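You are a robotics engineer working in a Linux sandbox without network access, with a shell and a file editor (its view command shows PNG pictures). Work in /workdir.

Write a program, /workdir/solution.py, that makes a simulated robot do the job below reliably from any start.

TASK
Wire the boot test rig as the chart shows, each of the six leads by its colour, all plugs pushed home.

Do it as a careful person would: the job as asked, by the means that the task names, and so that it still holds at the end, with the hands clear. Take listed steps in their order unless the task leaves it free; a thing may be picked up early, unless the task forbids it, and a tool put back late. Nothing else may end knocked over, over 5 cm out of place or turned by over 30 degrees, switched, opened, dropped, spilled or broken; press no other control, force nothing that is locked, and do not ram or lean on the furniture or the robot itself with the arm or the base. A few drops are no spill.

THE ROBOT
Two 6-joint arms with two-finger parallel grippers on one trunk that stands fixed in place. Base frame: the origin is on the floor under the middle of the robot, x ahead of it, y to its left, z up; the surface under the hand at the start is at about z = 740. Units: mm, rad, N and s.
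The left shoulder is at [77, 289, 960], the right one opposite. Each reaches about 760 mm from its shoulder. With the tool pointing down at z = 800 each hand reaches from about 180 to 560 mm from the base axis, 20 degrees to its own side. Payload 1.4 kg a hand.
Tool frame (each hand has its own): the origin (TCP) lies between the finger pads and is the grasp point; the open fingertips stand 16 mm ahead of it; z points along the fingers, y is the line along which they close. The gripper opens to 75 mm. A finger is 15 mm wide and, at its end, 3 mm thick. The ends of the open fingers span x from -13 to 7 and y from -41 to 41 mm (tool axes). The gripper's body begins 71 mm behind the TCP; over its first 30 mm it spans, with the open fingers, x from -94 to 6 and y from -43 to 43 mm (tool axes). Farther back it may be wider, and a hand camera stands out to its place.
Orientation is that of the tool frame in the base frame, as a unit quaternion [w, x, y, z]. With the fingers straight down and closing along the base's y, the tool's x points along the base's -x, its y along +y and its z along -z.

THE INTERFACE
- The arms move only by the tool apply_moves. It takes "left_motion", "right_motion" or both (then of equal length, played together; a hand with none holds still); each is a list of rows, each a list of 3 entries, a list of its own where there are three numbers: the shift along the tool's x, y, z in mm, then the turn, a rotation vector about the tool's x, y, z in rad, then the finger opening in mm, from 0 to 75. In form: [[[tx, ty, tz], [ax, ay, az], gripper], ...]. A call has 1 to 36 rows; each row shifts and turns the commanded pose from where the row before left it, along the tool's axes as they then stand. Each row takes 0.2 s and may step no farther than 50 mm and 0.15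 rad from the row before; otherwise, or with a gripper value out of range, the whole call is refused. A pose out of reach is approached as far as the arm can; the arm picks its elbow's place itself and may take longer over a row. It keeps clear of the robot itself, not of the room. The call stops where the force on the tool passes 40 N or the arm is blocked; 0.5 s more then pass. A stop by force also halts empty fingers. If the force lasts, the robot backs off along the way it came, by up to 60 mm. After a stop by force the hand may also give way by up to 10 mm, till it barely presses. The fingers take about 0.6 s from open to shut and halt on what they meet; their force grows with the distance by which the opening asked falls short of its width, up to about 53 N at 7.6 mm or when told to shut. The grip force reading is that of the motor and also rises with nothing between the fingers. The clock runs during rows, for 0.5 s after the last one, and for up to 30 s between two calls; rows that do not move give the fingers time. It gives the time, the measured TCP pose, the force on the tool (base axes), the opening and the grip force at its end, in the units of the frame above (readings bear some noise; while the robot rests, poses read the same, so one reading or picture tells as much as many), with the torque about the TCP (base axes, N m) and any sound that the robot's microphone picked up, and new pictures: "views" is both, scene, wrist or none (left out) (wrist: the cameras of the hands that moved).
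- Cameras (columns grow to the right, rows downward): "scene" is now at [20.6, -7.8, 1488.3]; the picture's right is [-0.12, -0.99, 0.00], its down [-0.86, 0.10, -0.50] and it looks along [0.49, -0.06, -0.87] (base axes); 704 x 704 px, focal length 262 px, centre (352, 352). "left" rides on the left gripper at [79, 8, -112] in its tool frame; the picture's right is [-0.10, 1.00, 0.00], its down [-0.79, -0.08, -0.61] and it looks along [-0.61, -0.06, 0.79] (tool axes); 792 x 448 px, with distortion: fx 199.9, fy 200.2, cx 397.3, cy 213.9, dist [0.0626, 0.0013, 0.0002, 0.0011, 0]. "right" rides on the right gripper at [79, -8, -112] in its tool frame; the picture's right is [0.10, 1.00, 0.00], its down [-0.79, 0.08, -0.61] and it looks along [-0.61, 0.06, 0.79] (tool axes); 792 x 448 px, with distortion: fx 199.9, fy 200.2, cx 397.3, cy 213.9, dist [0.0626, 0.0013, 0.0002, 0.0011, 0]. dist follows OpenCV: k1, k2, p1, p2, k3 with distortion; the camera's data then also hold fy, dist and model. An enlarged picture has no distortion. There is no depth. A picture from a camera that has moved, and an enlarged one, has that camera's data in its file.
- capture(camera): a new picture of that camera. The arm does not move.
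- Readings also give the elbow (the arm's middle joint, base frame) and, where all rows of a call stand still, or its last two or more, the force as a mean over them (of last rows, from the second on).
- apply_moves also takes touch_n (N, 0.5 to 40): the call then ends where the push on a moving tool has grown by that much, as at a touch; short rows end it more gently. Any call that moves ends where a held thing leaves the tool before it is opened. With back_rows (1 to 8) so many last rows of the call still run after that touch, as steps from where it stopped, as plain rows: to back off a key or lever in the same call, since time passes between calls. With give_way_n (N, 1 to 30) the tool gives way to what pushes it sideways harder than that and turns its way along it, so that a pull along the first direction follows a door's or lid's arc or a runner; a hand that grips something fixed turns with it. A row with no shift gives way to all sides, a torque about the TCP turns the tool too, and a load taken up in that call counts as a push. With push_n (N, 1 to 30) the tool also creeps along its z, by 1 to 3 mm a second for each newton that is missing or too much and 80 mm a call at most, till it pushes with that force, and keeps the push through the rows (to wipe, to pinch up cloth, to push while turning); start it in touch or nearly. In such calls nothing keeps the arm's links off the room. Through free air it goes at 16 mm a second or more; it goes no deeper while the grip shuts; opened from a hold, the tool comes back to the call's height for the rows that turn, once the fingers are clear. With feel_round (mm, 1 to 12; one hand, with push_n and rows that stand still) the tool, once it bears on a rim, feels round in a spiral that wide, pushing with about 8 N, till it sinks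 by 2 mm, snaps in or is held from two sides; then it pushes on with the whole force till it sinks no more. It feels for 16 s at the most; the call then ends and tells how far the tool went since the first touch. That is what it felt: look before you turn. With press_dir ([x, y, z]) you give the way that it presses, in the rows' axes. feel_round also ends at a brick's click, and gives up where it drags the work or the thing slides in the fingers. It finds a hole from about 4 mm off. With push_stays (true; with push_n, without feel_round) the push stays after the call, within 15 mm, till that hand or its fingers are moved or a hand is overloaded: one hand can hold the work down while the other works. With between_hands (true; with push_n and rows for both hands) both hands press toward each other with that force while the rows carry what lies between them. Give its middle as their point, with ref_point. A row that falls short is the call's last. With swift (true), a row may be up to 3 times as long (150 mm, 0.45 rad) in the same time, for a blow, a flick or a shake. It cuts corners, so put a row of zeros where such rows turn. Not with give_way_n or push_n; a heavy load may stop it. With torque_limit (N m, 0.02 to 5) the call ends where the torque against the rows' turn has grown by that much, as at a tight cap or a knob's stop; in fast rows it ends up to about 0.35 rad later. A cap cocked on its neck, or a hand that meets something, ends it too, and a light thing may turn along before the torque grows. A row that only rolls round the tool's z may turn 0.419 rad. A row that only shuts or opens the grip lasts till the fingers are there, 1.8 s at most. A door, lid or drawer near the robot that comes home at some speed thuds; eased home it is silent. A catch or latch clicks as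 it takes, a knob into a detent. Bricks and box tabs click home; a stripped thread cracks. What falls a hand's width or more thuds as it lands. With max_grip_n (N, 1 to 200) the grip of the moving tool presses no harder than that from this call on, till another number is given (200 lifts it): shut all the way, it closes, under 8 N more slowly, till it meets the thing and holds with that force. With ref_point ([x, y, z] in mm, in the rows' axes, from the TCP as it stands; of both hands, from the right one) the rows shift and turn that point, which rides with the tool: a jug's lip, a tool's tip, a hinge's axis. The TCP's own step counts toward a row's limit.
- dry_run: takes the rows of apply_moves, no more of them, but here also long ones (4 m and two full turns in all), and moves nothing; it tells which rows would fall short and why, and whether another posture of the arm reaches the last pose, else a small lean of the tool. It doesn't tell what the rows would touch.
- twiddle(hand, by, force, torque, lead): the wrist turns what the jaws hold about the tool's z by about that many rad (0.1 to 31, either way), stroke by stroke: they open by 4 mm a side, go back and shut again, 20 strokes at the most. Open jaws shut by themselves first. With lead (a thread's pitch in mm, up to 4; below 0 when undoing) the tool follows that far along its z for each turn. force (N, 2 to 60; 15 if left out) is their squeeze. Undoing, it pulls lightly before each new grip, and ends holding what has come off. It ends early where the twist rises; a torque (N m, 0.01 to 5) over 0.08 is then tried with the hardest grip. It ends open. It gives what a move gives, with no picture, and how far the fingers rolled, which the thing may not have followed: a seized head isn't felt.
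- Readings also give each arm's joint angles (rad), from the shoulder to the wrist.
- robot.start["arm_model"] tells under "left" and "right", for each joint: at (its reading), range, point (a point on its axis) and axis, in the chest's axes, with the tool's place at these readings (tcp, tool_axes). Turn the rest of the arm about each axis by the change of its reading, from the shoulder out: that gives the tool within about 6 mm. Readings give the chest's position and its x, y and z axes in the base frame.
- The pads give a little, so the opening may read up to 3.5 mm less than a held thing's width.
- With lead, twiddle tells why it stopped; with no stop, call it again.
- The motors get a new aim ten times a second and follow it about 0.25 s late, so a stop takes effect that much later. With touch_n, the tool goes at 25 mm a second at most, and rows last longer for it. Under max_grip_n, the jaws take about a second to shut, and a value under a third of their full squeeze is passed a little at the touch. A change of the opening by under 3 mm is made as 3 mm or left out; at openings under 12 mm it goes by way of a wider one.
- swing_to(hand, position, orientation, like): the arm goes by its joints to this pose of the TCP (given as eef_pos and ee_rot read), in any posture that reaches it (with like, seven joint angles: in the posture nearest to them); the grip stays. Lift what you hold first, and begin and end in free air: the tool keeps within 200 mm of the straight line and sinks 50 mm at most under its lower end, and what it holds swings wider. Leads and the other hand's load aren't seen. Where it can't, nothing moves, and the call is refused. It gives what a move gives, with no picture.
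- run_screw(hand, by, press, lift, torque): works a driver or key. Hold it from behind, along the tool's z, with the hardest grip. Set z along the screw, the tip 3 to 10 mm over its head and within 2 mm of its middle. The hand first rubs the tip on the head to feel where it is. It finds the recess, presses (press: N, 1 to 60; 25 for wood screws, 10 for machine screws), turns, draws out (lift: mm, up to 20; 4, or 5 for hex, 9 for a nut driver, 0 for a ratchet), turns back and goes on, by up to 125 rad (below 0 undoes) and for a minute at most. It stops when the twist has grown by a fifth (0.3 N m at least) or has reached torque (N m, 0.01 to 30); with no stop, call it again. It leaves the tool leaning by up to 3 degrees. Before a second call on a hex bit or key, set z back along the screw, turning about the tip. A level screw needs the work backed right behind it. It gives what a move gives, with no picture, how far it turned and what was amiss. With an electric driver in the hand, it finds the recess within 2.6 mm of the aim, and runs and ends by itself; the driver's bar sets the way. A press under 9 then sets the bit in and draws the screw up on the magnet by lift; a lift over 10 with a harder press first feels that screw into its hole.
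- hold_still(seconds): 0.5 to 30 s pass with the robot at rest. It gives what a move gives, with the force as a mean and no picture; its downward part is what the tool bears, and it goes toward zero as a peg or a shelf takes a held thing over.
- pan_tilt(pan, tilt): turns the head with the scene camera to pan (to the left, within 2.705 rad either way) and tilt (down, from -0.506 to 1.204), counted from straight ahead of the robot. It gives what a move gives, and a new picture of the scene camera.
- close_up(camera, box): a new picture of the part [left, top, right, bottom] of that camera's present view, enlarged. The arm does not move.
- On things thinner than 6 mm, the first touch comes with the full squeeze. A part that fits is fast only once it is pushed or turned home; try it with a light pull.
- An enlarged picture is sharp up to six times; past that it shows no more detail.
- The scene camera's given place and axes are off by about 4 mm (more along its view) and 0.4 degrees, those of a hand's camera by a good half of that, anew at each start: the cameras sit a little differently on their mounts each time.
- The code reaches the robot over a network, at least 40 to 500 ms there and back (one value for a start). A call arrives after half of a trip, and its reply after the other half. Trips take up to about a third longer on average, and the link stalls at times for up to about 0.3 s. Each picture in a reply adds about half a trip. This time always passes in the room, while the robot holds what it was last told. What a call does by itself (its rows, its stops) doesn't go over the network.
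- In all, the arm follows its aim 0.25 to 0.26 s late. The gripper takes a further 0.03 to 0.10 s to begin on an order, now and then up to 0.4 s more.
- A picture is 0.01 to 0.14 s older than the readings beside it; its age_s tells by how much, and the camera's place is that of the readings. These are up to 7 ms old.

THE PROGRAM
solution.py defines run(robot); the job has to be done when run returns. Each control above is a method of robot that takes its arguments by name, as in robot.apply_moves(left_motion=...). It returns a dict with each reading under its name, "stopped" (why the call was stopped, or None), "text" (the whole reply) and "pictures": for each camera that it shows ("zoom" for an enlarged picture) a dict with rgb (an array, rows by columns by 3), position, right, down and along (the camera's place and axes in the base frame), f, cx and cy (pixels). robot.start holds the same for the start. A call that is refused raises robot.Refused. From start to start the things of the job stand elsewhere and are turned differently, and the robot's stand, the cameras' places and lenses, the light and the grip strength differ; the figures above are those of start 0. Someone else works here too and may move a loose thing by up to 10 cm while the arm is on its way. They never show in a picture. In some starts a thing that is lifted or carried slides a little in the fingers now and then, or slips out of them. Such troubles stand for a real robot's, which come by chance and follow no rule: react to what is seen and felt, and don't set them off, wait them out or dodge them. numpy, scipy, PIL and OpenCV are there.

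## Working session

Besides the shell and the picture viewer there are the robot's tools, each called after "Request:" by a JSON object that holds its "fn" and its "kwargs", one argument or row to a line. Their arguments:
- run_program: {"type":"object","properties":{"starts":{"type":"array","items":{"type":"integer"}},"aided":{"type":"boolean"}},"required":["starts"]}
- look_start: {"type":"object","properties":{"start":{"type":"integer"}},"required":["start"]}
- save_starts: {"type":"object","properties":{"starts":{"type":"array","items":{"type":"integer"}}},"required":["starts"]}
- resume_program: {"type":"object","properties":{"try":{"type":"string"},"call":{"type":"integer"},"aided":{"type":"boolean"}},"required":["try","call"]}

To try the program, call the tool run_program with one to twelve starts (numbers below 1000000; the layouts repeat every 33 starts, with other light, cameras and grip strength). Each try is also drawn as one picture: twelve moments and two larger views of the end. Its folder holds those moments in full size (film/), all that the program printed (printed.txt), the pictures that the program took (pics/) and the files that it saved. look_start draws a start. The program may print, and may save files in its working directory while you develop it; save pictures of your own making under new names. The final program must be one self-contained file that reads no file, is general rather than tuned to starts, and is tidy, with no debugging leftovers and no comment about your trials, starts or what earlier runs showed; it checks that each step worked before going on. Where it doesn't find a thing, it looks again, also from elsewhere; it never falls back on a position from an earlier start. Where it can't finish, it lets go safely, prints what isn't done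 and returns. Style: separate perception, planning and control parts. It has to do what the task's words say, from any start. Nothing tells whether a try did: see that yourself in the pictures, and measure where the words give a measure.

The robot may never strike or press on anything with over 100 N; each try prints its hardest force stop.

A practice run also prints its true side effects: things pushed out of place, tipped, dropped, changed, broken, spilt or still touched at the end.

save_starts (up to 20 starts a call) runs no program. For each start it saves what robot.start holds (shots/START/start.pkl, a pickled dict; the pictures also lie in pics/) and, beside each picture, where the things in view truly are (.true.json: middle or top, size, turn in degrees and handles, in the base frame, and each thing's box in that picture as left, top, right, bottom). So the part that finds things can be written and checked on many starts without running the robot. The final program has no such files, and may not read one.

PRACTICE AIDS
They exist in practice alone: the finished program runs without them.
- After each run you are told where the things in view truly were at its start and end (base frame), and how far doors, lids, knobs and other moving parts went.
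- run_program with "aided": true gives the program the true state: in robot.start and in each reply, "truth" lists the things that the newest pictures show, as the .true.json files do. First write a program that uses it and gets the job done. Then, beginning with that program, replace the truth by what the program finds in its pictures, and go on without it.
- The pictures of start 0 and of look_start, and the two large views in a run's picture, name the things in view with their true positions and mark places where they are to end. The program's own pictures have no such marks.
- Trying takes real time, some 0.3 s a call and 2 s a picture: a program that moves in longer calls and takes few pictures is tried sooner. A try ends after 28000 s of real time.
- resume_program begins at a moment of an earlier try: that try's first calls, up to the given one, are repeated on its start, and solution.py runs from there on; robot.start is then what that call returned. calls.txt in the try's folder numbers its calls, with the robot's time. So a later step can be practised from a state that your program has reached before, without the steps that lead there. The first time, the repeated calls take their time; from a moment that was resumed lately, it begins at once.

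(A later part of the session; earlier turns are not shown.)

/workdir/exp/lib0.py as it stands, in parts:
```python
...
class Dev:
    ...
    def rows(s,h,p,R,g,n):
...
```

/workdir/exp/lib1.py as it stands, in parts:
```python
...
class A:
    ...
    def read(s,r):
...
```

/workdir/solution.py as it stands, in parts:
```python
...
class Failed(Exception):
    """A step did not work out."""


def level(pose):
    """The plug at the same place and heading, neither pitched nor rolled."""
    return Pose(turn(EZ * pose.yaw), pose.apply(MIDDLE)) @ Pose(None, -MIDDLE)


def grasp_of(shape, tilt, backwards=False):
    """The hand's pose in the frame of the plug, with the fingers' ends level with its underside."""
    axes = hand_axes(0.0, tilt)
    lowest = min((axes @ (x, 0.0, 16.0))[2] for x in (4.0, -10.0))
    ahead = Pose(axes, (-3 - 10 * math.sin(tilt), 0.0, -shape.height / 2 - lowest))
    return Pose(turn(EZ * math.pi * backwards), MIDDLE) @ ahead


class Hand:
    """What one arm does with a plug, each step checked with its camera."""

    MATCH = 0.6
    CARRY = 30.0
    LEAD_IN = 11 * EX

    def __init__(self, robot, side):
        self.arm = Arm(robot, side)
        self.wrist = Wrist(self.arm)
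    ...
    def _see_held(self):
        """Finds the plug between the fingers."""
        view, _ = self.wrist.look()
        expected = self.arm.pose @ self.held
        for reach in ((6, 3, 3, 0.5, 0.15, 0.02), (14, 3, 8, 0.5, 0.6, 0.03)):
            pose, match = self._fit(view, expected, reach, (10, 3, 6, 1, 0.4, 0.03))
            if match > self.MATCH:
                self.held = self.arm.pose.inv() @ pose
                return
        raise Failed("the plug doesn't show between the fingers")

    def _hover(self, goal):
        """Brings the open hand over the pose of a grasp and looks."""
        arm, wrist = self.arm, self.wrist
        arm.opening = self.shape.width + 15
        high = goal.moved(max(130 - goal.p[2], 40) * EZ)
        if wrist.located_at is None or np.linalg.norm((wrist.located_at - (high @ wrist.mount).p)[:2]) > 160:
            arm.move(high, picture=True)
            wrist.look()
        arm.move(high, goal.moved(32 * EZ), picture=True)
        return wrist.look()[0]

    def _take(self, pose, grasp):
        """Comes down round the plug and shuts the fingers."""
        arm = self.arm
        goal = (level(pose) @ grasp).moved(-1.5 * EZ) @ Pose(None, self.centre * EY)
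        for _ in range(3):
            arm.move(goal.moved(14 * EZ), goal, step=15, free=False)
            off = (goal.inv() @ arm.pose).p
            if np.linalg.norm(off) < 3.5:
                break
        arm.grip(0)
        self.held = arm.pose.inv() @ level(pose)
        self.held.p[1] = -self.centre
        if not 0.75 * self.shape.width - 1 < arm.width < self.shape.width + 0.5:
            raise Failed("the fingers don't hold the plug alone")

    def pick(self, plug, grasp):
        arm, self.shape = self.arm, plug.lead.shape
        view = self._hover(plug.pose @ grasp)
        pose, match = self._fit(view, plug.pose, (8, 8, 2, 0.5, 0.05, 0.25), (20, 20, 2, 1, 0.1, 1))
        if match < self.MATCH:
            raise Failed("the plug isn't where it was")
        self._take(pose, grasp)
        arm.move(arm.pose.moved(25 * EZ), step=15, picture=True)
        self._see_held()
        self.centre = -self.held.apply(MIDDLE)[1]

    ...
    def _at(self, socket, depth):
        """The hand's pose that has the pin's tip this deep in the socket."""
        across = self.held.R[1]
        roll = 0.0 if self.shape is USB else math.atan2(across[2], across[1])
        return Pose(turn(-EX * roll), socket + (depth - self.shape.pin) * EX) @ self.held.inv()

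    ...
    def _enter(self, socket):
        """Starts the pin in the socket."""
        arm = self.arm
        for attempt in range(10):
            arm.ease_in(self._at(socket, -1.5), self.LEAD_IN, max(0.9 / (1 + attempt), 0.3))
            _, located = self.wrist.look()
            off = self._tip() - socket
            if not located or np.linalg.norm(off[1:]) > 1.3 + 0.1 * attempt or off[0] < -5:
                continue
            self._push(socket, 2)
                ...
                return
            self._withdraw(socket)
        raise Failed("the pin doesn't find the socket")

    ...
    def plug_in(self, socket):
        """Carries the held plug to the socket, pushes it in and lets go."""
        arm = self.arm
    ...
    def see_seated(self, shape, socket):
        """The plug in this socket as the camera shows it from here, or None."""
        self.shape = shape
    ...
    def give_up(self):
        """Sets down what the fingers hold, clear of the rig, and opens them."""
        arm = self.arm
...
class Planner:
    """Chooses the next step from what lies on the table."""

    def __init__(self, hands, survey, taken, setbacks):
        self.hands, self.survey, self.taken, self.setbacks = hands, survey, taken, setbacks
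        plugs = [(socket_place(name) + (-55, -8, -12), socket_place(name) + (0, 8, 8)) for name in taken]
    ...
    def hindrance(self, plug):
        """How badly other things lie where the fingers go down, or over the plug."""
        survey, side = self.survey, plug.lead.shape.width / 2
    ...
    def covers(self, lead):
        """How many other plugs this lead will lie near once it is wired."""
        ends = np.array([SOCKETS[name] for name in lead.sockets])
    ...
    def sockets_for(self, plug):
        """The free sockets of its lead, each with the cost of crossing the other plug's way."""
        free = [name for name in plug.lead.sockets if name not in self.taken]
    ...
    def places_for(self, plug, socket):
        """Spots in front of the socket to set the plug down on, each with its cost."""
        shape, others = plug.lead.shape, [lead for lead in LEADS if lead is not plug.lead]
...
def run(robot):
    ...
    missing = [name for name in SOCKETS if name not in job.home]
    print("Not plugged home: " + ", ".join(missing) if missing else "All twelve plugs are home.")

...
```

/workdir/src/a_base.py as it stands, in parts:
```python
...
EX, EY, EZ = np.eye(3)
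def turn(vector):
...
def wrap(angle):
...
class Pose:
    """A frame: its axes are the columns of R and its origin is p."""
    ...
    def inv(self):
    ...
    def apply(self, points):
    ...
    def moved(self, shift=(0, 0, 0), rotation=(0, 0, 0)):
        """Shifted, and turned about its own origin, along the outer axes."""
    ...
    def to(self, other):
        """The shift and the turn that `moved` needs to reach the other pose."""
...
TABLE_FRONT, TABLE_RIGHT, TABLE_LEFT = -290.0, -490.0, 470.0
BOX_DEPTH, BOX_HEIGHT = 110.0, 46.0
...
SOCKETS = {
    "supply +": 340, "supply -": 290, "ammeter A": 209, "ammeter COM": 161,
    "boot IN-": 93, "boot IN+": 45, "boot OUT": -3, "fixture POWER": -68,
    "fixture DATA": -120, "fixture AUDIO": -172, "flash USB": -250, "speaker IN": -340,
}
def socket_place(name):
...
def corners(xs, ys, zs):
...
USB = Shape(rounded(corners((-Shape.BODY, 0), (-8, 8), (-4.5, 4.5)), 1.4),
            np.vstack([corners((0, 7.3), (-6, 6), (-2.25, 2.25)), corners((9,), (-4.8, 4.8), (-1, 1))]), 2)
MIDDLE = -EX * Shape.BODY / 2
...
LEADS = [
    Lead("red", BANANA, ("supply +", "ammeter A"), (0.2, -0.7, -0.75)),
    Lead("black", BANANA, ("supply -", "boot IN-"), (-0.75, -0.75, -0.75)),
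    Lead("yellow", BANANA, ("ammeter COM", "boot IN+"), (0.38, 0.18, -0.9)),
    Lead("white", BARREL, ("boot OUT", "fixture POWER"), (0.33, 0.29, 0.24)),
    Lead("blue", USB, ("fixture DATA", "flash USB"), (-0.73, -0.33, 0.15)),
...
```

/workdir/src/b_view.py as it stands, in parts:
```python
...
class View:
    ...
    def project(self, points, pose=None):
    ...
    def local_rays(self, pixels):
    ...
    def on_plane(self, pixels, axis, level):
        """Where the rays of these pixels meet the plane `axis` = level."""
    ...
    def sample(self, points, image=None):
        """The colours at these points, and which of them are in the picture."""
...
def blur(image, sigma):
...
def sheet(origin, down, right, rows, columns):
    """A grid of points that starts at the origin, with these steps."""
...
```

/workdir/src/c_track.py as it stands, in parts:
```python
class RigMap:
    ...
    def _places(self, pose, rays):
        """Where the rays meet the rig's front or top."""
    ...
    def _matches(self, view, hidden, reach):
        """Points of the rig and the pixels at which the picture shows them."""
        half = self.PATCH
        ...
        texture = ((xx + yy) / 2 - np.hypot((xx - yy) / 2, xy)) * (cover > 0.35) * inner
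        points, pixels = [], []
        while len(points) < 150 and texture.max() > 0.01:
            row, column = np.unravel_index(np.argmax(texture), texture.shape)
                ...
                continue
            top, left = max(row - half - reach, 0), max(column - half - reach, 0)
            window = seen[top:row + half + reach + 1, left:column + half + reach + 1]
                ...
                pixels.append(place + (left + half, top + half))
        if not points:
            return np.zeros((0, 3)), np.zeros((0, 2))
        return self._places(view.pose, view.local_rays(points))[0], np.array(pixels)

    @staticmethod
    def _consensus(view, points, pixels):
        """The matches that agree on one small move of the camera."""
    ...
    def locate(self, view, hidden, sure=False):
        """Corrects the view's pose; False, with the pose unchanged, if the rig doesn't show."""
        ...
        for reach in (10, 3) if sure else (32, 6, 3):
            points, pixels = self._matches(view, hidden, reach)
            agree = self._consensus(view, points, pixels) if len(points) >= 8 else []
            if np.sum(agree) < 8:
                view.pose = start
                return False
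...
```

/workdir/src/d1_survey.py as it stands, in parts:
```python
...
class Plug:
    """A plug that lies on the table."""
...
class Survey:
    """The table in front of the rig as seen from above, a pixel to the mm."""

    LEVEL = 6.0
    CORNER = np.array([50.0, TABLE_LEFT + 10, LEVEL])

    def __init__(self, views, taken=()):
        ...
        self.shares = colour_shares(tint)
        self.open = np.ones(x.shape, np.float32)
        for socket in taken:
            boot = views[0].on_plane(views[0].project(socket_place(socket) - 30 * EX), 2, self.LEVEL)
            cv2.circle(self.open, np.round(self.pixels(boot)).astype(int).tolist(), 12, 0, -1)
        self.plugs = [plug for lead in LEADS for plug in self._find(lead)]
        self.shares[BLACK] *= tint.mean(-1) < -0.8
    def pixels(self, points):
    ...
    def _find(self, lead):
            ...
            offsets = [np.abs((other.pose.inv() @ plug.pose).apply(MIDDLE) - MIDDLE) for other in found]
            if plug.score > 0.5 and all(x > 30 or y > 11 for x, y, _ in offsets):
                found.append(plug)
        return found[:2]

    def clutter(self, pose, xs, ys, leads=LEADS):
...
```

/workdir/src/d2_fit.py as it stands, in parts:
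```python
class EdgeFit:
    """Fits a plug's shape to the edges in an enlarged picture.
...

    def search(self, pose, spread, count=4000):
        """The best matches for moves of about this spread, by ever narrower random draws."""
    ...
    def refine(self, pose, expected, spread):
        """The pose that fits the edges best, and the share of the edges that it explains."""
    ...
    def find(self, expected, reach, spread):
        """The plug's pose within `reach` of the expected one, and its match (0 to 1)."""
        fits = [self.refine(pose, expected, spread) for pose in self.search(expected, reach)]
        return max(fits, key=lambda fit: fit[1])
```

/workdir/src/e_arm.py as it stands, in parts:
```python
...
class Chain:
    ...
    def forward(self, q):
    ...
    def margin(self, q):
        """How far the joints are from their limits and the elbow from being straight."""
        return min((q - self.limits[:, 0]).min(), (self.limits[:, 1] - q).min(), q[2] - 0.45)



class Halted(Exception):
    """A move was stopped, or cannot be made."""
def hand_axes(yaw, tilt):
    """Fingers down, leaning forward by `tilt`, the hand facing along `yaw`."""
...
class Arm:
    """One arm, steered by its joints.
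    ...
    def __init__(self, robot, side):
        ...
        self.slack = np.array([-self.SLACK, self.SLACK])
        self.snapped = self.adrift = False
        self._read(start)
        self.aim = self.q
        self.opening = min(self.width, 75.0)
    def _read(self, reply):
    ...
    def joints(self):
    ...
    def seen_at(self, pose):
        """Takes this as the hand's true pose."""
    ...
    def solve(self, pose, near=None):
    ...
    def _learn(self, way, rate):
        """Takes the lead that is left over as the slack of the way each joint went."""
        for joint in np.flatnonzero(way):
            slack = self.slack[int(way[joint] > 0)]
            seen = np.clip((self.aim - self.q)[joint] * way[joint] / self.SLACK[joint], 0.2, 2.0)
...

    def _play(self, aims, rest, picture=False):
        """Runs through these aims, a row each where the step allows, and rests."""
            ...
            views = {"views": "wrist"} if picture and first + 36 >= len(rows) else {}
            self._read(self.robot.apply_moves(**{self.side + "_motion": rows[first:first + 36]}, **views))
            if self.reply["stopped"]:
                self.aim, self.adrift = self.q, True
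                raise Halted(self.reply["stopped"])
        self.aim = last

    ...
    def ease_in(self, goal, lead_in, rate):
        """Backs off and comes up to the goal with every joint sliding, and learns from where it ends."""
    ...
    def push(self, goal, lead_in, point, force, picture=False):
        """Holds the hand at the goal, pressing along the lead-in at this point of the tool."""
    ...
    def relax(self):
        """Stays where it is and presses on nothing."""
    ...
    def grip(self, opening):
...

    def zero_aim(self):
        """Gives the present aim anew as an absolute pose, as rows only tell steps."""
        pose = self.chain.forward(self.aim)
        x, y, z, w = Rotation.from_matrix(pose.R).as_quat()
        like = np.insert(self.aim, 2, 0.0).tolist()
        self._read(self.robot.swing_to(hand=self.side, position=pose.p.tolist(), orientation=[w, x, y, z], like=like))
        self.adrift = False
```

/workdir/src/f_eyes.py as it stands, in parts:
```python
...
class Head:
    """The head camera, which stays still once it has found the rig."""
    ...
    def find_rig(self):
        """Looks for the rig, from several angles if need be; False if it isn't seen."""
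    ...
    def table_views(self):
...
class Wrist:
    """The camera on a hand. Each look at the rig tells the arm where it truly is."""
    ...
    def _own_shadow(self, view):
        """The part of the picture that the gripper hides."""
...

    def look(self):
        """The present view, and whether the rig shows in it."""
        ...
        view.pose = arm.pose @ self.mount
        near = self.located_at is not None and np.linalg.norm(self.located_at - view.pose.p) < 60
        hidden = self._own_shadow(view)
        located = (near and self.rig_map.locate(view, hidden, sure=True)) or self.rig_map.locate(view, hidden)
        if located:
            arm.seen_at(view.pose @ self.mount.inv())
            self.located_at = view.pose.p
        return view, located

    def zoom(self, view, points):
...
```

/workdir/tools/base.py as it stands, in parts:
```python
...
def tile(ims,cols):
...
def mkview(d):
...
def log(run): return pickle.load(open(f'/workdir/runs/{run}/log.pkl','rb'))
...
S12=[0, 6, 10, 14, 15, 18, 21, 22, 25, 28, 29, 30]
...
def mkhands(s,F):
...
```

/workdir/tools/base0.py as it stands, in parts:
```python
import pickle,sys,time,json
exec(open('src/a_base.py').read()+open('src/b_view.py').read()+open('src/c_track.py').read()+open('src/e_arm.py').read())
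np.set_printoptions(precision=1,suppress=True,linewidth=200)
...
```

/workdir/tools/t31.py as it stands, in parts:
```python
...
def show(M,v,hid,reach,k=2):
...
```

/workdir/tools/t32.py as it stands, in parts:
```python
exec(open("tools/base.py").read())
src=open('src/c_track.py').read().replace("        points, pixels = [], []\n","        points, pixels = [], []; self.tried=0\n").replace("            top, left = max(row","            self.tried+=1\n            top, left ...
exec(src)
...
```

```bash
cd /workdir && python - <<'E'
def sub(p,*pairs):
    s=open(p).read()
    for a,b in pairs:
        assert s.count(a)==1,(p,a,s.count(a))
        s=s.replace(a,b)
    open(p,'w').write(s)
sub('src/c_track.py',
('''        """Points of the rig and the pixels at which the picture shows them."""''','''        """Points of the rig, the pixels at which the picture shows them, and how many were sought."""'''),
('''        points, pixels = [], []
''','''        points, pixels, sought = [], [], 0
'''),
('''            top, left = max(row''','''            sought += 1
            top, left = max(row'''),
('''        if not points:
            return np.zeros((0, 3)), np.zeros((0, 2))
        return self._places(view.pose, view.local_rays(points))[0], np.array(pixels)
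''','''        return self._places(view.pose, view.local_rays(np.reshape(points, (-1, 2))))[0], np.array(pixels), sought
'''),
('''            points, pixels = self._matches(view, hidden, reach)
            agree = self._consensus(view, points, pixels) if len(points) >= 8 else []
            if np.sum(agree) < 8:
''','''            points, pixels, sought = self._matches(view, hidden, reach)
            agree = self._consensus(view, points, pixels) if len(points) >= 8 else []
            if np.sum(agree) < (8 if reach > 3 else np.clip(0.55 * sought, 15, 45)):
'''))
sub('src/d2_fit.py',
('''        """The plug's pose within `reach` of the expected one, and its match (0 to 1)."""
        fits = [self.refine(pose, expected, spread) for pose in self.search(expected, reach)]
        return max(fits, key=lambda fit: fit[1])
''','''        """The plug's pose within `reach` of the expected one, and its match (0 to 1)."""
        starts = self.search(expected, reach, 4000 if reach[1] < 10 else 20000)
        fits = [self.refine(pose, expected, spread) for pose in (expected, *starts)]
        return max(fits, key=lambda fit: fit[1] - 0.01 * np.linalg.norm(fit[0].p - expected.p))

    def lead_at(self, pose, surroundings):
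        """The lead whose colour the plug has, seen against these pixels of the room."""
        body = self.view.sample(pose.apply(sheet((-36, -2, 2), 4 * EX, 2 * EY, 7, 3)))[0]
        own, room = (np.log(np.median(colours.reshape(-1, 3), 0) + 8) for colours in (body, surroundings))
        differences = own - room - np.array([lead.tint for lead in LEADS])
        return LEADS[np.argmin(6 * differences.var(1) + differences.mean(1) ** 2)]
'''),
('def search(self, pose, spread, count=4000):','def search(self, pose, spread, count):'))
sub('src/d1_survey.py',
('''        self.open = np.ones(x.shape, np.float32)
        for socket in taken:
            boot = views[0].on_plane(views[0].project(socket_place(socket) - 30 * EX), 2, self.LEVEL)
            cv2.circle(self.open, np.round(self.pixels(boot)).astype(int).tolist(), 12, 0, -1)
''','''        boots = np.reshape([socket_place(socket) - 30 * EX for socket in taken], (-1, 3))
        self.seated = views[0].on_plane(views[0].project(boots), 2, self.LEVEL)
        self.open = np.ones(x.shape, np.float32)
        for boot in self.seated:
            cv2.circle(self.open, np.round(self.pixels(boot)).astype(int).tolist(), 12, 0, -1)
'''),
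('''            if plug.score > 0.5 and all(x > 30 or y > 11 for x, y, _ in offsets):
                found.append(plug)
        return found[:2]
''','''            by_socket = (np.linalg.norm(self.seated - plug.pose.p, axis=1) < 18).any()
            if plug.score > (self.SURE if by_socket else 0.5) and all(x > 30 or y > 11 for x, y, _ in offsets):
                found.append(plug)
        return found[:3]

    def cable_of(self, lead):
        """Free stretches of this lead's cable, each told as a plug with its middle there."""
        share = self.shares[lead]
        down, across = np.gradient(blur(share, 1.2))
        slant = blur(down * down - across * across, 5) + 2j * blur(down * across, 5)
        straight = np.abs(slant) > 0.75 * blur(down * down + across * across, 5)
        ridge, stretches = blur(share, 1.2) * straight * (blur(share, 4.0) < 0.5), []
        while ridge.max() > 0.4 and len(stretches) < 30:
            row, column = np.unravel_index(np.argmax(ridge), ridge.shape)
            cv2.circle(ridge, (int(column), int(row)), 18, 0, -1)
            middle = self.CORNER - (row, column, self.LEVEL - lead.shape.height / 2)
            pose = Pose(turn(EZ * np.angle(-slant[row, column]) / 2), middle) @ Pose(None, -MIDDLE)
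            stretches.append(Plug(lead, pose, 0.0))
        return stretches
'''),
('''    LEVEL = 6.0
''','''    LEVEL = 6.0
    SURE = 0.72
'''))
sub('src/e_arm.py',
('''q[2] - 0.45)


''','''q[2] - 0.45)

'''),
('''        self.snapped = self.adrift = False
''','''        self.snapped = self.adrift = False
        self.partner = None
'''),
('''        """Takes the lead that is left over as the slack of the way each joint went."""
        for joint in np.flatnonzero(way):
''','''        """Takes the lead that is left over as the slack of the way each joint went."""
        for joint in () if self.adrift else np.flatnonzero(way):
'''),
('''            self._read(self.robot.apply_moves(**{self.side + "_motion": rows[first:first + 36]}, **views))
            if self.reply["stopped"]:
                self.aim, self.adrift = self.q, True
                raise Halted(self.reply["stopped"])
''','''            self._call(self.robot.apply_moves, **{self.side + "_motion": rows[first:first + 36]}, **views)
'''),
('''    def _play(self''','''    def _call(self, control, **arguments):
        """A stop sets the aims of both arms to about where they then are."""
        self._read(control(**arguments))
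        if self.reply["stopped"]:
            self.partner._read(self.reply)
            for arm in (self, self.partner):
                arm.aim, arm.adrift = arm.q, True
            raise Halted(self.reply["stopped"])

    def _play(self'''),
('''    def zero_aim(self):
        """Gives the present aim anew as an absolute pose, as rows only tell steps."""
        pose = self.chain.forward(self.aim)
        x, y, z, w = Rotation.from_matrix(pose.R).as_quat()
        like = np.insert(self.aim, 2, 0.0).tolist()
        self._read(self.robot.swing_to(hand=self.side, position=pose.p.tolist(), orientation=[w, x, y, z], like=like))
        self.adrift = False
''','''    def swing(self, aim):
        """Goes to this aim by the joints. Unlike rows, which only tell steps, that makes the aim known again."""
        pose = self.chain.forward(aim)
        x, y, z, w = Rotation.from_matrix(pose.R).as_quat()
        self._call(self.robot.swing_to, hand=self.side, position=pose.p.tolist(), orientation=[w, x, y, z],
                   like=np.insert(aim, 2, 0.0).tolist())
        self.aim, self.adrift = aim, False
'''))
sub('src/f_eyes.py',
('''        near = self.located_at is not None and np.linalg.norm(self.located_at - view.pose.p) < 60
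        hidden = self._own_shadow(view)
        located = (near and self.rig_map.locate(view, hidden, sure=True)) or self.rig_map.locate(view, hidden)
        if located:
            arm.seen_at(view.pose @ self.mount.inv())
            self.located_at = view.pose.p
''','''        hidden = self._own_shadow(view)
        located = (self.knows(arm.joints) and self.rig_map.locate(view, hidden, sure=True)
                   or self.rig_map.locate(view, hidden))
        if located:
            arm.seen_at(view.pose @ self.mount.inv())
            self.located_at = arm.joints
'''),
('''    def look(self):''','''    def knows(self, joints):
        """Whether the last fix of the arm's place was made near this posture."""
        return self.located_at is not None and np.abs(joints - self.located_at).max() < 0.25

    def look(self):'''))
E
cat > src/g_hand.py <<'E'


class Failed(Exception):
    """A step did not work out."""


def level(pose):
    """The plug at the same place and heading, neither pitched nor rolled."""
    return Pose(turn(EZ * pose.yaw), pose.apply(MIDDLE)) @ Pose(None, -MIDDLE)


FINGER_END = np.array([(4.0, 0.0, 16.0), (-10.0, 0.0, 16.0)])


def grasp_of(shape, tilt, backwards=False):
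    """The hand's pose in the frame of the plug, with the fingers' ends level with its underside."""
    axes = hand_axes(0.0, tilt)
    lowest = (FINGER_END @ axes.T)[:, 2].min()
    ahead = Pose(axes, (-3 - 10 * math.sin(tilt), 0.0, -shape.height / 2 - lowest))
    return Pose(turn(EZ * math.pi * backwards), MIDDLE) @ ahead


def way_down(goal):
    """The poses that lead to just over a grasp; the first has a good view of the rig."""
    heading = np.clip(wrap(goal.yaw + math.pi), -0.4, 0.4)
    lookout = Pose(hand_axes(heading, 0.45), np.clip(goal.p, (-130, -320, 130), (-50, 320, 130)))
    return [lookout, goal.moved((130 - goal.p[2]) * EZ), goal.moved(32 * EZ)]


def way_across(start, end):
    """The poses of a low arc from one grasp on the table to another."""
    move = start.to(end)
    return [start.moved(share * move[:3] + height * EZ, share * move[3:])
            for share, height in ((0.05, 5), (0.3, 16), (0.85, 20), (1.0, 2))]


class Hand:
    """What one arm does with a plug, each step checked with its camera."""

    CARRY = 30.0
    LEAD_IN = 11 * EX

    # how far a search goes, how far the plug may well be off (both mm, rad), and the least match
    ON_TABLE = [((8, 8, 2, 0.5, 0.05, 0.25), (20, 20, 3, 1, 0.1, 1), 0.7),
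                ((18, 18, 3, 0.8, 0.15, 0.3), (30, 30, 6, 1, 0.2, 1), 0.58)]
    IN_HAND = [((6, 3, 3, 0.5, 0.15, 0.02), (5, 3, 4, 1, 0.4, 0.03), 0.7),
               ((14, 3, 8, 0.5, 0.6, 0.03), (10, 3, 6, 1, 0.4, 0.03), 0.6)]
    IN_SOCKET = [((7, 1, 1.5, 0.5, 0.06, 0.03), (8, 0.4, 0.6, 1, 0.05, 0.03), 0.58)]

    def __init__(self, robot, side):
        self.arm = Arm(robot, side)
        self.wrist = Wrist(self.arm)
        self.parking = Pose(hand_axes(0.0, 0.8), (360.0, 330.0 if side == "left" else -330.0, 1130.0))
        self.lead = self.held = None
        self.centre = 0.0

    @property
    def shape(self):
        return self.lead.shape

    def park(self):
        """Goes up and out of the head camera's view."""
        arm = self.arm
        for height in (140, 70, 0):
            here = arm.pose
            try:
                arm.move(here.moved(max(height - here.p[2], 0) * EZ), arm.rig.inv() @ self.parking)
                break
            except Halted:
                if height == 0:
                    raise
        if arm.adrift:
            arm.swing(arm.aim)

    def _find(self, view, expected, searches, jaws=None):
        """The pose of the lead's plug near the expected one, or None."""
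        room = searches[-1][0][1] + 11
        zoom = self.wrist.zoom(view, expected.apply(corners((-35 - room, 5 + room), (-room, room), (-10, 10))))
        fit, best = EdgeFit(zoom, self.shape, jaws), (0.0, None)
        for reach, spread, least in searches:
            pose, match = fit.find(expected, reach, spread)
            if match > best[0] and fit.lead_at(pose, view.rgb[:150]) is self.lead:
                best = (match, pose)
            if best[0] > least:
                return best[1]
        return None

    def _see_held(self):
        """Finds the plug between the fingers."""
        arm = self.arm
        view, _ = self.wrist.look()
        pose = self._find(view, arm.pose @ self.held, self.IN_HAND, (arm.pose, arm.width))
        if pose is None or arm.width < 4:
            raise Failed("the plug doesn't show between the fingers")
        self.held = arm.pose.inv() @ pose

    def _look_out(self, pose):
        """Finds the arm's true place from this pose, or else from one nearer to the rig."""
        for there in (pose, pose.moved((20, -0.15 * pose.p[1], -25))):
            self.arm.move(there, picture=True)
            view, located = self.wrist.look()
            if located:
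                return view
        raise Failed("the hand's camera doesn't find the rig")

    def overlook(self, y):
        """An enlarged view of the table from above this place along the rig."""
        view = self._look_out(Pose(hand_axes(0.0, 0.3), (-20, y, 170)))
        return self.wrist.zoom(view, corners((TABLE_FRONT, -45), (y - 170, y + 170), (0,)))

    def _hover(self, lead, goal):
        """Brings the open hand over the pose of a grasp and looks."""
        arm, self.lead = self.arm, lead
        arm.opening = self.shape.width + 15
        lookout, high, hover = way_down(goal)
        if not self.wrist.knows(arm.solve(hover)):
            self._look_out(lookout)
        arm.move(high, hover, picture=True)
        return self.wrist.look()

    def _shut_at(self, goal, depth=1.5):
        """Comes down to a grasp, aiming this much deeper so as to reach the table, and shuts the fingers."""
        arm = self.arm
        goal = goal @ Pose(None, self.centre * EY)
        for _ in range(3):
            arm.move(goal.moved(14 * EZ), goal.moved(-depth * EZ), step=15, free=False)
            if np.linalg.norm((goal.inv() @ arm.pose).p / (4, 3.5, 2 + depth)) < 1:
                break
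        arm.grip(0)

    def _take(self, pose, grasp):
        arm = self.arm
        self._shut_at(level(pose) @ grasp)
        self.held = arm.pose.inv() @ level(pose)
        self.held.p[1] = -self.centre
        if not 0.75 * self.shape.width - 1 < arm.width < self.shape.width + 0.5:
            raise Failed("the fingers don't hold the plug alone")

    def pick(self, plug, grasp):
        view, _ = self._hover(plug.lead, plug.pose @ grasp)
        pose = self._find(view, plug.pose, self.ON_TABLE)
        if pose is None:
            raise Failed("the plug isn't where it was")
        self._take(pose, grasp)
        self.arm.move(self.arm.pose.moved(25 * EZ), step=15, picture=True)
        self._see_held()
        self.centre = -self.held.apply(MIDDLE)[1]

    def drag(self, lead, start, end):
        """Pinches the part of the lead that lies at one grasp, and sets it down at the other."""
        _, located = self._hover(lead, start)
        self._shut_at(start, 2.5 if located else 7.0)
        if self.arm.width < 0.8:
            raise Failed("nothing is between the fingers")
        self.arm.move(*way_across(start, end), step=15, free=False)
        self._let_go()

    def _let_go(self):
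        self.held = None
        self.arm.grip(self.shape.width + 14)

    def _at(self, socket, depth):
        """The hand's pose that has the pin's tip this deep in the socket."""
        across = self.held.R[1]
        roll = 0.0 if self.shape is USB else math.atan2(across[2], across[1])
        return Pose(turn(-EX * roll), socket + (depth - self.shape.pin) * EX) @ self.held.inv()

    def _tip(self):
        return (self.arm.pose @ self.held).apply(EX * self.shape.pin)

    def _push(self, socket, force, picture=False):
        """Presses the plug toward the socket; being blocked is no trouble while the plug is still held."""
        goal = self._at(socket, min(self._tip()[0] + 4, self.shape.pin))
        try:
            self.arm.push(goal, self.LEAD_IN, self.held.apply(EX * self.shape.pin), force, picture)
        except Halted:
            if self.arm.width < 4:
                raise

    def _enter(self, socket):
        """Starts the pin in the socket."""
        arm = self.arm
        for attempt in range(10):
            arm.ease_in(self._at(socket, -1.5), self.LEAD_IN, max(0.9 / (1 + attempt), 0.3))
            _, located = self.wrist.look()
            off = self._tip() - socket
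            if not located or np.linalg.norm(off[1:]) > 1.3 + 0.1 * attempt or off[0] < -5:
                continue
            self._push(socket, 2)
            self._push(socket, 7, picture=True)
            self._see_held()
            if self._tip()[0] > 2.2:
                return
            self._withdraw(socket)
        raise Failed("the pin doesn't find the socket")

    def _withdraw(self, socket):
        self.arm.relax()
        self.arm.move(self._at(socket, -15.0), step=8, free=False)

    def _press_home(self, socket):
        """Pushes harder till the plug snaps in, and then once more; lets go and backs off."""
        arm = self.arm
        fingers_in_way = self.held.inv().apply(FINGER_END)[:, 0].max() > -1
        for force in (11,) if fingers_in_way else (11, 16, 21, 27, 33):
            last = arm.snapped
            self._push(socket, force)
            if last or (arm.snapped and force > 16):
                break
        arm.relax()
        self._let_go()
        arm.move(arm.pose.moved((-8, 0, 30)), step=15, picture=True)

    def plug_in(self, socket):
        """Carries the held plug to the socket, pushes it in and lets go."""
        arm = self.arm
        front, here = self._at(socket, -20.0), arm.pose
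        above = front.moved(self.CARRY * EZ)
        arm.move(here.moved((above.p[2] - here.p[2]) * EZ), above, front, step=25, picture=True)
        self._see_held()
        arm.snapped = False
        self._enter(socket)
        self._press_home(socket)

    def see_seated(self, socket):
        """The plug in this socket as the camera shows it from here, or None."""
        view, located = self.wrist.look()
        return self._find(view, Pose(None, socket - 3 * EX), self.IN_SOCKET) if located else None

    def visit(self, lead, socket):
        """Goes to look at the plug in a socket, from several sides if need be."""
        for tilt, heading in ((0.52, 0.0), (0.2, 0.3), (0.3, -0.3)):
            view, located = self._hover(lead, Pose(turn(EZ * heading), socket) @ grasp_of(lead.shape, tilt))
            pose = self._find(view, Pose(None, socket - 3 * EX), self.IN_SOCKET) if located else None
            if pose is not None:
                return pose
        return None

    def press_again(self, pose, socket, anew):
        """Takes a plug that sticks out of its socket and pushes it home; `anew` draws it out first."""
        self._take(pose, grasp_of(self.shape, 0.52))
        self._see_held()
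        self.arm.snapped = False
        if anew:
            self._withdraw(socket)
            self._enter(socket)
        else:
            self._push(socket, 5)
        self._press_home(socket)

    def give_up(self):
        """Sets down what the fingers hold, clear of the rig, and opens them."""
        arm = self.arm
        try:
            if self.held is not None and arm.width > 0.8:
                arm.relax()
                plug = arm.pose @ self.held
                back = max(plug.p[0] + 65, 0) if plug.p[2] > 20 else 0
                down = plug.apply(MIDDLE)[2] - self.shape.height / 2 - 2
                arm.move(arm.pose.moved(-back * EX), arm.pose.moved(-back * EX - down * EZ), step=12, free=False)
        finally:
            if self.lead is not None:
                self._let_go()
E
cat > src/h_plan.py <<'E'


# ---------------------------------------------------------------- planning

# low and high corner of the rig, the board on it, the chart, the wall and the cabinet
FURNITURE = np.array([
    ((0, -380, 0), (BOX_DEPTH, 380, BOX_HEIGHT)),
    ((35, -200, 0), (BOX_DEPTH, -40, 62)),
    ((165, -400, 0), (400, 400, 500)),
    ((-600, 485, -100), (400, 700, 700)),
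    ((-145, -900, -100), (400, -490, 205)),
], float)

# balls round the open hand and its camera, and round a plug: x, y, z and radius
HAND_BALLS = np.array([(x, side * y, z, radius) for side in (-1, 1) for x, y, z, radius in (
    (-8, 16, 13, 3), (2, 16, 13, 3), (-7, 18, -2, 5), (1, 18, -2, 5), (-7, 20, -20, 8), (1, 20, -20, 8),
    (-6, 24, -42, 15), (-10, 28, -82, 18), (-45, 28, -86, 18), (-80, 28, -86, 18),
    (79, 8, -112, 30), (40, 0, -115, 32), (0, 0, -140, 42), (40, 0, -170, 42), (20, 0, -240, 50))], float)
PLUG_BALLS = np.array([(-26, 0, 0, 7), (-15, 0, 0, 7), (-4, 0, 0, 7), (7, 0, 0, 2), (14, 0, 0, 2)], float)


def clearance(balls, poses, boxes):
    """The least gap between the balls, at any of these poses, and the boxes."""
    middles = np.vstack([pose.apply(balls[:, :3]) for pose in poses])[:, None]
    low, high = np.reshape(boxes, (-1, 2, 3)).transpose(1, 0, 2)
    gaps = np.linalg.norm(np.maximum(np.maximum(low - middles, middles - high), 0), axis=-1)
    return (gaps.min(1, initial=np.inf) - np.tile(balls[:, 3], len(poses))).min()


def seated_box(socket):
    return socket_place(socket) + ((-40, -7, -7), (0, 7, 7))


@dataclass(eq=False)
class Step:
    """A hand takes a plug to a socket or, with no socket, drags a part of a lead to a better place."""
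    cost: float
    hand: Hand
    plug: Plug
    grasp: Pose
    goal: Pose
    socket: str = None


class Planner:
    """Chooses the next step from what lies on the table.

    `setbacks` are the steps that have put no plug in a socket so far.
    """

    DEAREST = 18.0

    def __init__(self, hands, survey, taken, setbacks):
        self.hands, self.survey, self.taken, self.setbacks = hands, survey, taken, setbacks
        self.seated = [seated_box(name) for name in taken]
        self.free = {lead: [name for name in lead.sockets if name not in taken] for lead in LEADS}
        self.found = {lead: [plug for plug in survey.plugs if plug.lead is lead] for lead in LEADS}
        self.plugs = [plug for lead in LEADS for plug in self.found[lead][:len(self.free[lead])]]
        self.reached = {}

    def reaches(self, hand, poses):
        """Whether the hand gets through these poses with some room in its joints."""
        arm = hand.arm
        try:
            path = arm.path(poses, 90.0)
        except Halted:
            return False
        return min(arm.chain.margin(joints - arm.error) for joints in path) > 0.14

    def feasible(self, step):
        start, end = step.plug.pose @ step.grasp, step.goal @ step.grasp
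        near = [start] if step.socket else [start, *way_across(start, end)]
        if clearance(HAND_BALLS, near, FURNITURE) < 4 or clearance(HAND_BALLS, near, self.seated) < 1:
            return False
        if step.socket and clearance(PLUG_BALLS, [step.plug.pose.moved(28 * EZ)], self.seated) < 1:
            return False
        there = [*way_down(start), start]
        key = (step.hand, step.plug, step.grasp)
        if key not in self.reached:
            self.reached[key] = self.reaches(step.hand, there)
        onward = [start.moved(55 * EZ), end.moved((-25, 0, 30)), end] if step.socket else near[1:]
        return self.reached[key] and self.reaches(step.hand, [*there, *onward, end.moved(90 * EZ)])

    def hindrance(self, plug):
        """How badly other things lie where the fingers go down, or over the plug."""
        survey, side = self.survey, plug.lead.shape.width / 2
        others = [lead for lead in LEADS if lead is not plug.lead]
        beside = sum(survey.clutter(plug.pose, (-25, -3), ys, others) for ys in ((side, side + 9), (-side - 9, -side)))
        own = sum(survey.clutter(plug.pose, (-25, -3), ys, [plug.lead])
                  for ys in ((side + 6, side + 10), (-side - 10, -side - 6)))
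        over = survey.clutter(plug.pose, (-30, plug.lead.shape.pin), (-3, 3), others)
        return min(max(beside + own - 8, 0) / 25, 3) + min(max(over - 6, 0) / 10, 2)

    def covers(self, lead):
        """How many other plugs this lead will lie near once it is wired."""
        ends = np.array([SOCKETS[name] for name in lead.sockets])
        half, angle = np.ptp(ends) / 2, np.linspace(0, math.pi, 40)
        loop = np.c_[-38 - (134 - 0.45 * half) * np.sin(angle) ** 0.7, ends.mean() + half * np.cos(angle)]
        return sum(np.linalg.norm(loop - plug.pose.apply(MIDDLE)[:2], axis=1).min() < 28
                   for plug in self.plugs if plug.lead is not lead)

    def blocks(self, plug, socket):
        """How many other plugs will be hard to take once this one is in the socket."""
        box = seated_box(socket)
        return sum(clearance(HAND_BALLS, [other.pose @ grasp_of(other.lead.shape, 0.52)], box) < 7
                   or clearance(PLUG_BALLS, [other.pose.moved(28 * EZ)], box) < 7
                   for other in self.plugs if other is not plug)

    def sockets_for(self, plug):
        """The free sockets of its lead, each with the cost of crossing the other plug's way."""
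        free = self.free[plug.lead]
        mates = [other for other in self.found[plug.lead] if other is not plug]
        if len(free) < 2 or not mates:
            return [(name, 0.0) for name in free]
        left = plug.pose.p[1] > mates[0].pose.p[1]
        return [(free[0], 0.0 if left else 3.0), (free[1], 3.0 if left else 0.0)]

    def strains(self, lead, start, goal, length):
        """Whether a move from start to goal may pull at a seated plug of the lead, with this length between."""
        anchors = [socket_place(name) for name in lead.sockets if name in self.taken]
        return any(np.linalg.norm(goal - anchor) > max(np.linalg.norm(start - anchor), length) for anchor in anchors)

    def places_for(self, plug, socket):
        """Spots in front of the socket to set the plug down on, each with its cost."""
        lead, others = plug.lead, [lead for lead in LEADS if lead is not plug.lead]
        places = []
        for x in (-75, -105, -135):
            for share in (1.0, 0.7, 0.4):
                y = np.clip(plug.pose.p[1] + share * (SOCKETS[socket] - plug.pose.p[1]), -370, 370)
                for rest in (0.0, 0.3, 0.6):
                    place = Pose(turn(EZ * rest * plug.pose.yaw), (x, y, plug.pose.p[2]))
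                    move = plug.pose.to(place)
                    if np.linalg.norm(move / np.repeat([25, 0.5], 3)) < 1 or self.strains(lead, plug.pose.p, place.p, 230):
                        continue
                    clutter = self.survey.clutter(place, (-30, 10), (-20, 20), others)
                    places.append((min(clutter / 80, 2) + 1.5 * abs(place.yaw) + 0.8 * (1 - share) - 0.004 * x, place))
        return places

    def steps(self, cost, plug, goals, socket=None):
        """The ways to take this plug to one of the goals, with the costs of hand, grasp and setbacks added."""
        shape, middle = plug.lead.shape, plug.pose.apply(MIDDLE)
        cost += self.hindrance(plug)
        if socket:
            grasps = [(0.0, grasp_of(shape, 0.52)), (0.5, grasp_of(shape, 0.3)), (1.5, grasp_of(shape, 0.7))]
        else:
            grasps = [(0.0, grasp_of(shape, tilt, backwards)) for tilt in (0.3, 0.0) for backwards in (False, True)]
        for hand in self.hands:
            for extra, grasp in grasps:
                for earlier in self.setbacks:
                    if earlier.plug.lead is plug.lead:
                        again = (np.linalg.norm(earlier.plug.pose.apply(MIDDLE) - middle) < 15
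                                 and bool(earlier.socket) == bool(socket))
                        alike = earlier.hand is hand and np.allclose(earlier.grasp.R, grasp.R)
                        extra += (0.4 if socket else 0.9) + again * (1.2 + alike)
                for spot, goal in goals:
                    across = hand.arm.rig.apply((goal.p + middle) / 2)[1] * (1 if hand.arm.side == "right" else -1)
                    yield Step(cost + extra + spot + 0.006 * max(across + 40, 0), hand, plug, grasp, goal, socket)

    def cable_steps(self, lead, plug):
        """Pulls at the cable that draw this plug, or one that doesn't show, into the open."""
        hanging = [socket_place(name) for name in lead.sockets if name in self.taken]
        for stretch in self.survey.cable_of(lead):
            middle = stretch.pose.apply(MIDDLE)
            if any(np.linalg.norm(middle - socket) < 120 for socket in hanging):
                continue
            open_table = np.array([-150, SOCKETS[self.free[lead][0]], middle[2]])
            way = open_table - middle if plug is None else middle - plug.pose.apply(MIDDLE)
            far = np.linalg.norm(way)
            goal = np.clip(middle + way * 55 / max(far, 1), (-220, -350, 0), (-80, 350, 10))
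            if np.linalg.norm(goal - middle) > 25 and not self.strains(lead, middle, goal, 0 if plug is None else 190):
                cost = 10 - 0.005 * far if plug is None else 7 + 0.04 * far
                yield from self.steps(cost, stretch, [(0.0, stretch.pose.moved(goal - middle))])

    def steps_for(self, plug):
        lead = plug.lead
        begun = len(self.free[lead]) < 2
        cost = 0.6 * self.covers(lead) - 1.5 * begun + 8 * max(0.78 - plug.score, 0) + 4 * (plug not in self.plugs)
        for socket, crossing in self.sockets_for(plug):
            goal = Pose(None, socket_place(socket))
            way = cost + crossing + 0.008 * np.linalg.norm(goal.p - plug.pose.p)
            yield from self.steps(way + 4 * self.blocks(plug, socket), plug, [(0.0, goal)], socket)
            if crossing or plug not in self.plugs:
                continue
            places = self.places_for(plug, socket)
            for extra, back in ((4.5, Pose()), (5.5, Pose(None, -17 * EX))):
                part = Plug(lead, plug.pose @ back, plug.score)
                yield from self.steps(way + extra, part, [(spot, place @ back) for spot, place in places])
        if plug in self.plugs and plug.score > Survey.SURE:
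            yield from self.cable_steps(lead, plug)

    def next_step(self, groping=False):
        """The cheapest step that can be made, or None; `groping` allows pulls at leads whose plugs don't show."""
        steps = []
        for lead in LEADS:
            if self.free[lead]:
                steps += [step for plug in self.found[lead] for step in self.steps_for(plug)]
                steps += self.cable_steps(lead, None) if groping else ()
        steps = sorted((step for step in steps if step.cost < self.DEAREST), key=lambda step: step.cost)
        return next(filter(self.feasible, steps), None)


class Job:
    """Wires the rig plug by plug, looking at the table anew before each step, and then checks every plug."""

    GAP = 1.6

    def __init__(self, robot):
        self.troubles = (Failed, Halted, robot.Refused, ValueError)
        self.head = Head(robot)
        self.hands = left, right = [Hand(robot, side) for side in ("left", "right")]
        left.arm.partner, right.arm.partner = right.arm, left.arm
        self.taken, self.home, self.setbacks = set(), set(), []

    def attempt(self, hand, action, *arguments):
        """The result of the hand's action; after any trouble the hand lets go, and the result is None."""
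        try:
            return action(*arguments)
        except self.troubles as trouble:
            print(f"The {hand.arm.side} hand stops: {trouble}.")
        for recover in (hand.give_up, hand.park):
            try:
                recover()
            except self.troubles as trouble:
                print(f"The {hand.arm.side} hand doesn't get clear: {trouble}.")
        return None

    def clear_view(self):
        for hand in self.hands:
            away = np.linalg.norm(hand.arm.reading.p - hand.parking.p) > 70
            if away or hand.arm.adrift:
                self.attempt(hand, hand.park)

    def hand_at(self, socket):
        on_left = self.head.rig.apply(socket_place(socket))[1] > 0
        return self.hands[0 if on_left else 1]

    def begin(self):
        self.clear_view()
        if not self.head.find_rig():
            return False
        for hand in self.hands:
            hand.arm.rig, hand.wrist.rig_map = self.head.rig, self.head.rig_map
        return True

    def choose(self):
        """The next step, by the head camera or else by a closer look with a hand's."""
        survey = Survey(self.head.table_views(), self.taken)
        planner = Planner(self.hands, survey, self.taken, self.setbacks)
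        step = planner.next_step()
        for socket in SOCKETS:
            if step is None and socket not in self.taken:
                hand = self.hand_at(socket)
                view = self.attempt(hand, hand.overlook, SOCKETS[socket])
                self.clear_view()
                if view is not None:
                    step = Planner(self.hands, Survey([view], self.taken), self.taken, self.setbacks).next_step()
        return step or planner.next_step(groping=True)

    def carry_out(self, step):
        hand, socket = step.hand, step.socket
        if socket is None:
            hand.drag(step.plug.lead, step.plug.pose @ step.grasp, step.goal @ step.grasp)
            return
        hand.pick(step.plug, step.grasp)
        hand.plug_in(socket_place(socket))
        self.taken.add(socket)
        self.judge(socket, hand.see_seated(socket_place(socket)))

    def judge(self, socket, pose):
        self.home.discard(socket)
        if pose is not None and pose.p[0] > -self.GAP:
            self.home.add(socket)

    def secure(self, socket):
        """Looks at the plug in this socket, and pushes it again till it is home; False if that was needed."""
        lead = next(lead for lead in LEADS if socket in lead.sockets)
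        hand, place = self.hand_at(socket), socket_place(socket)
        for round_ in range(5):
            pose = self.attempt(hand, hand.visit, lead, place)
            self.judge(socket, pose)
            if socket in self.home or pose is None or round_ == 4:
                break
            self.attempt(hand, hand.press_again, pose, place, round_ % 2 == 1)
            self.clear_view()
        if pose is None:
            self.clear_view()
            plugs = Survey(self.head.table_views(), self.taken).plugs
            loose = sum(plug.lead is lead and plug.score > Survey.SURE for plug in plugs)
            if loose > sum(name not in self.taken for name in lead.sockets):
                self.taken.discard(socket)
        return round_ == 0 and socket in self.taken

    def wire(self):
        while len(self.taken) < len(SOCKETS) and len(self.setbacks) < 25:
            self.clear_view()
            step = self.choose()
            if step is None:
                return
            self.attempt(step.hand, self.carry_out, step)
            if step.socket in self.taken - self.home:
                self.clear_view()
                self.secure(step.socket)
            if step.socket not in self.taken:
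                self.setbacks.append(step)

    def inspect(self):
        """Checks every plug; True if none had to be touched or was gone."""
        untouched = True
        for hand in self.hands:
            self.clear_view()
            for socket in SOCKETS:
                if socket in self.taken and self.hand_at(socket) is hand:
                    untouched &= self.secure(socket)
        self.clear_view()
        return untouched


def run(robot):
    job = Job(robot)
    if job.begin():
        for _ in range(3):
            job.wire()
            if job.inspect():
                break
    else:
        print("The rig doesn't show.")
    missing = [name for name in SOCKETS if name not in job.home]
    print("Not seen to be home: " + ", ".join(missing) if missing else "All twelve plugs are home.")
E
cat > tools/t27.py <<'E'
exec(open('tools/base.py').read())
def desc(P,p):
    b=next(filter(P.feasible,sorted(P.steps_for(p),key=lambda x:x.cost)),None)
    return f'{p.lead.name[:3]}:{P.hindrance(p):.1f}'+('-' if b is None else b.hand.arm.side[0]+('' if b.socket else 'P' if b.plug.score else 'C')+f'{b.cost:.1f}')
if __name__=='__main__':
  for s in S12:
    L=log(f'014_start{s}'); F=Pose(*L[0]['rig']); S=Survey([mkview(d) for d in L if d['tag']=='table']); hands=mkhands(s,F)
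    t=time.time(); P=Planner(hands,S,set(),[]); st=P.next_step(); t=time.time()-t
    print(s,f'{t:.1f}',st.socket,' '.join(desc(P,p) for p in P.plugs))
  print(hands[0].arm.q,hands[1].arm.q)
E
python tools/t27.py
```

```text
0 0.4 fixture POWER red:0.0l1.3 red:0.0l1.5 bla:1.4l6.9 bla:1.0l3.1 yel:0.0l0.7 yel:0.0l0.7 whi:0.0r0.5 whi:0.0r0.4 blu:0.0r1.1 blu:0.0r0.9 gre:0.5r3.2 gre:1.3r3.3
6 0.4 fixture DATA red:1.2l2.5 red:0.1l1.5 bla:0.0l2.0 bla:0.0l1.6 yel:0.0l1.0 yel:0.0l1.2 whi:0.0r1.0 whi:0.0r0.9 blu:0.0r0.7 blu:0.0r0.8 gre:0.0r1.4 gre:0.0r1.8
10 0.4 supply - red:1.4l6.9 red:0.2l2.4 bla:0.0l0.4 bla:0.0l1.2 yel:0.0l1.2 yel:0.0l1.3 whi:0.0r1.7 whi:0.3r1.9 blu:0.0r1.3 blu:0.0r1.2 gre:0.0r1.8 gre:0.0r4.4
14 0.4 boot IN+ red:0.0l2.4 red:0.0l2.6 bla:0.0l4.8 bla:0.0l1.5 yel:0.0l0.5 yel:0.0l0.8 whi:0.0l1.4 whi:2.9r4.3 blu:0.0r1.2 blu:0.0r1.2 gre:1.0r5.5 gre:1.5rC9.7
15 0.4 flash USB red:2.0l3.9 red:4.2l5.9 bla:0.0l0.9 bla:0.0l1.8 yel:0.0l0.8 yel:0.0l1.0 whi:0.0r1.2 whi:0.0r1.2 blu:0.0r1.0 blu:0.0r0.6 gre:0.0r1.5 gre:0.0r2.2
18 0.4 flash USB red:0.5l2.3 red:0.5lP6.7 bla:0.0l0.9 bla:0.0l0.7 yel:0.0l1.4 yel:0.0l1.9 whi:0.0l1.1 whi:0.0r1.1 blu:0.0r0.6 blu:0.0r0.5 gre:0.0r1.8 gre:0.0r1.2
21 0.4 boot OUT red:1.7l3.7 red:1.7l3.3 bla:0.0l1.6 bla:0.0l1.1 yel:0.0l1.6 yel:1.8l3.5 whi:0.0l0.7 whi:0.0r0.8 blu:0.0r5.2 blu:0.0r1.8 gre:0.0r1.7 gre:0.0r1.8
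22 0.4 supply - red:0.0l2.1 red:0.0l2.2 bla:0.0l1.0 bla:0.0l0.5 yel:0.0l1.1 yel:0.0l1.2 whi:0.0r1.4 whi:0.0l1.8 blu:0.0r1.8 blu:0.0r1.7 gre:0.8r4.2 gre:0.8rC9.7
25 0.4 boot IN+ red:2.9l7.7 red:2.0l4.0 bla:0.0l2.2 bla:0.0l1.8 yel:0.0l0.7 yel:0.0l0.7 whi:0.0l1.2 whi:0.0r1.2 blu:1.6r3.4 blu:0.0r1.7 gre:0.0r5.2 gre:0.0r2.3
28 0.4 ammeter COM red:1.8l2.7 red:2.0l2.6 bla:5.0lC9.1 bla:4.2l7.5 yel:0.0l0.8 yel:0.0l0.6 whi:0.0r1.1 whi:0.0r2.9 blu:0.4r5.0 blu:0.0r1.7 gre:0.0r2.6 gre:0.0r3.4
29 0.4 fixture POWER red:2.0l7.0 red:1.7l3.4 bla:0.0l1.4 bla:0.0l1.4 yel:0.4l1.9 yel:0.0l1.5 whi:0.0r0.8 whi:0.0r0.8 blu:0.0r1.6 blu:0.0r1.6 gre:0.0r4.7 gre:0.0r5.8
30 0.4 boot IN- red:2.0l3.4 red:2.0l3.2 bla:0.0l0.6 bla:0.0l1.0 yel:0.0l4.1 yel:0.0r5.3 whi:3.0r4.7 whi:0.0r4.5 blu:0.0r1.6 blu:0.0r5.8 gre:0.0r1.3 gre:0.0r1.4
[-0.14 -0.32  1.64  1.02  1.47 -0.1 ] [-0.14 -0.32  1.64  1.02  1.47 -0.1 ]
```

```bash
cd /workdir && cat > tools/t39.py <<'E'
exec(open('tools/base.py').read())
for s in (0,14,21,29,30,15):
    L=log(f'014_start{s}'); S=Survey([mkview(d) for d in L if d['tag']=='table'])
    for p in S.plugs:
        if p.lead.name in('red','green'):
            w=p.lead.shape.width/2
            f=lambda xs,ys:{l.name[:3]:round(S.clutter(p.pose,xs,ys,[l])) for l in LEADS if l is not p.lead and S.clutter(p.pose,xs,ys,[l])>2}
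            print(s,p.lead.name,'body',f((-30,0),(-3,3)),'pin',f((0,15),(-3,3)),'L',f((-25,-3),(w,w+9)),'R',f((-25,-3),(-w-9,-w)))
E
python tools/t39.py
```

```text
0 red body {} pin {} L {} R {}
0 red body {} pin {'whi': 4} L {} R {}
0 green body {} pin {'whi': 9} L {'bla': 13} R {}
0 green body {} pin {'whi': 16} L {'bla': 15} R {}
14 red body {} pin {} L {} R {}
14 red body {} pin {} L {} R {}
14 green body {} pin {'whi': 16} L {} R {}
14 green body {} pin {'whi': 21} L {} R {}
21 red body {} pin {'whi': 11} L {} R {'bla': 39}
21 red body {} pin {'whi': 14} L {} R {'bla': 31}
21 green body {} pin {} L {} R {}
21 green body {} pin {} L {} R {}
29 red body {} pin {'whi': 30} L {} R {}
29 red body {} pin {'whi': 23} L {} R {'bla': 3}
29 green body {} pin {} L {} R {}
29 green body {} pin {} L {} R {}
30 red body {} pin {'whi': 30} L {} R {}
30 red body {} pin {'whi': 31} L {} R {}
30 green body {} pin {} L {} R {}
30 green body {} pin {} L {} R {}
15 red body {} pin {'whi': 29} L {} R {}
15 red body {} pin {'bla': 27, 'whi': 25} L {} R {'bla': 63}
15 green body {} pin {} L {} R {}
15 green body {} pin {} L {} R {}
```

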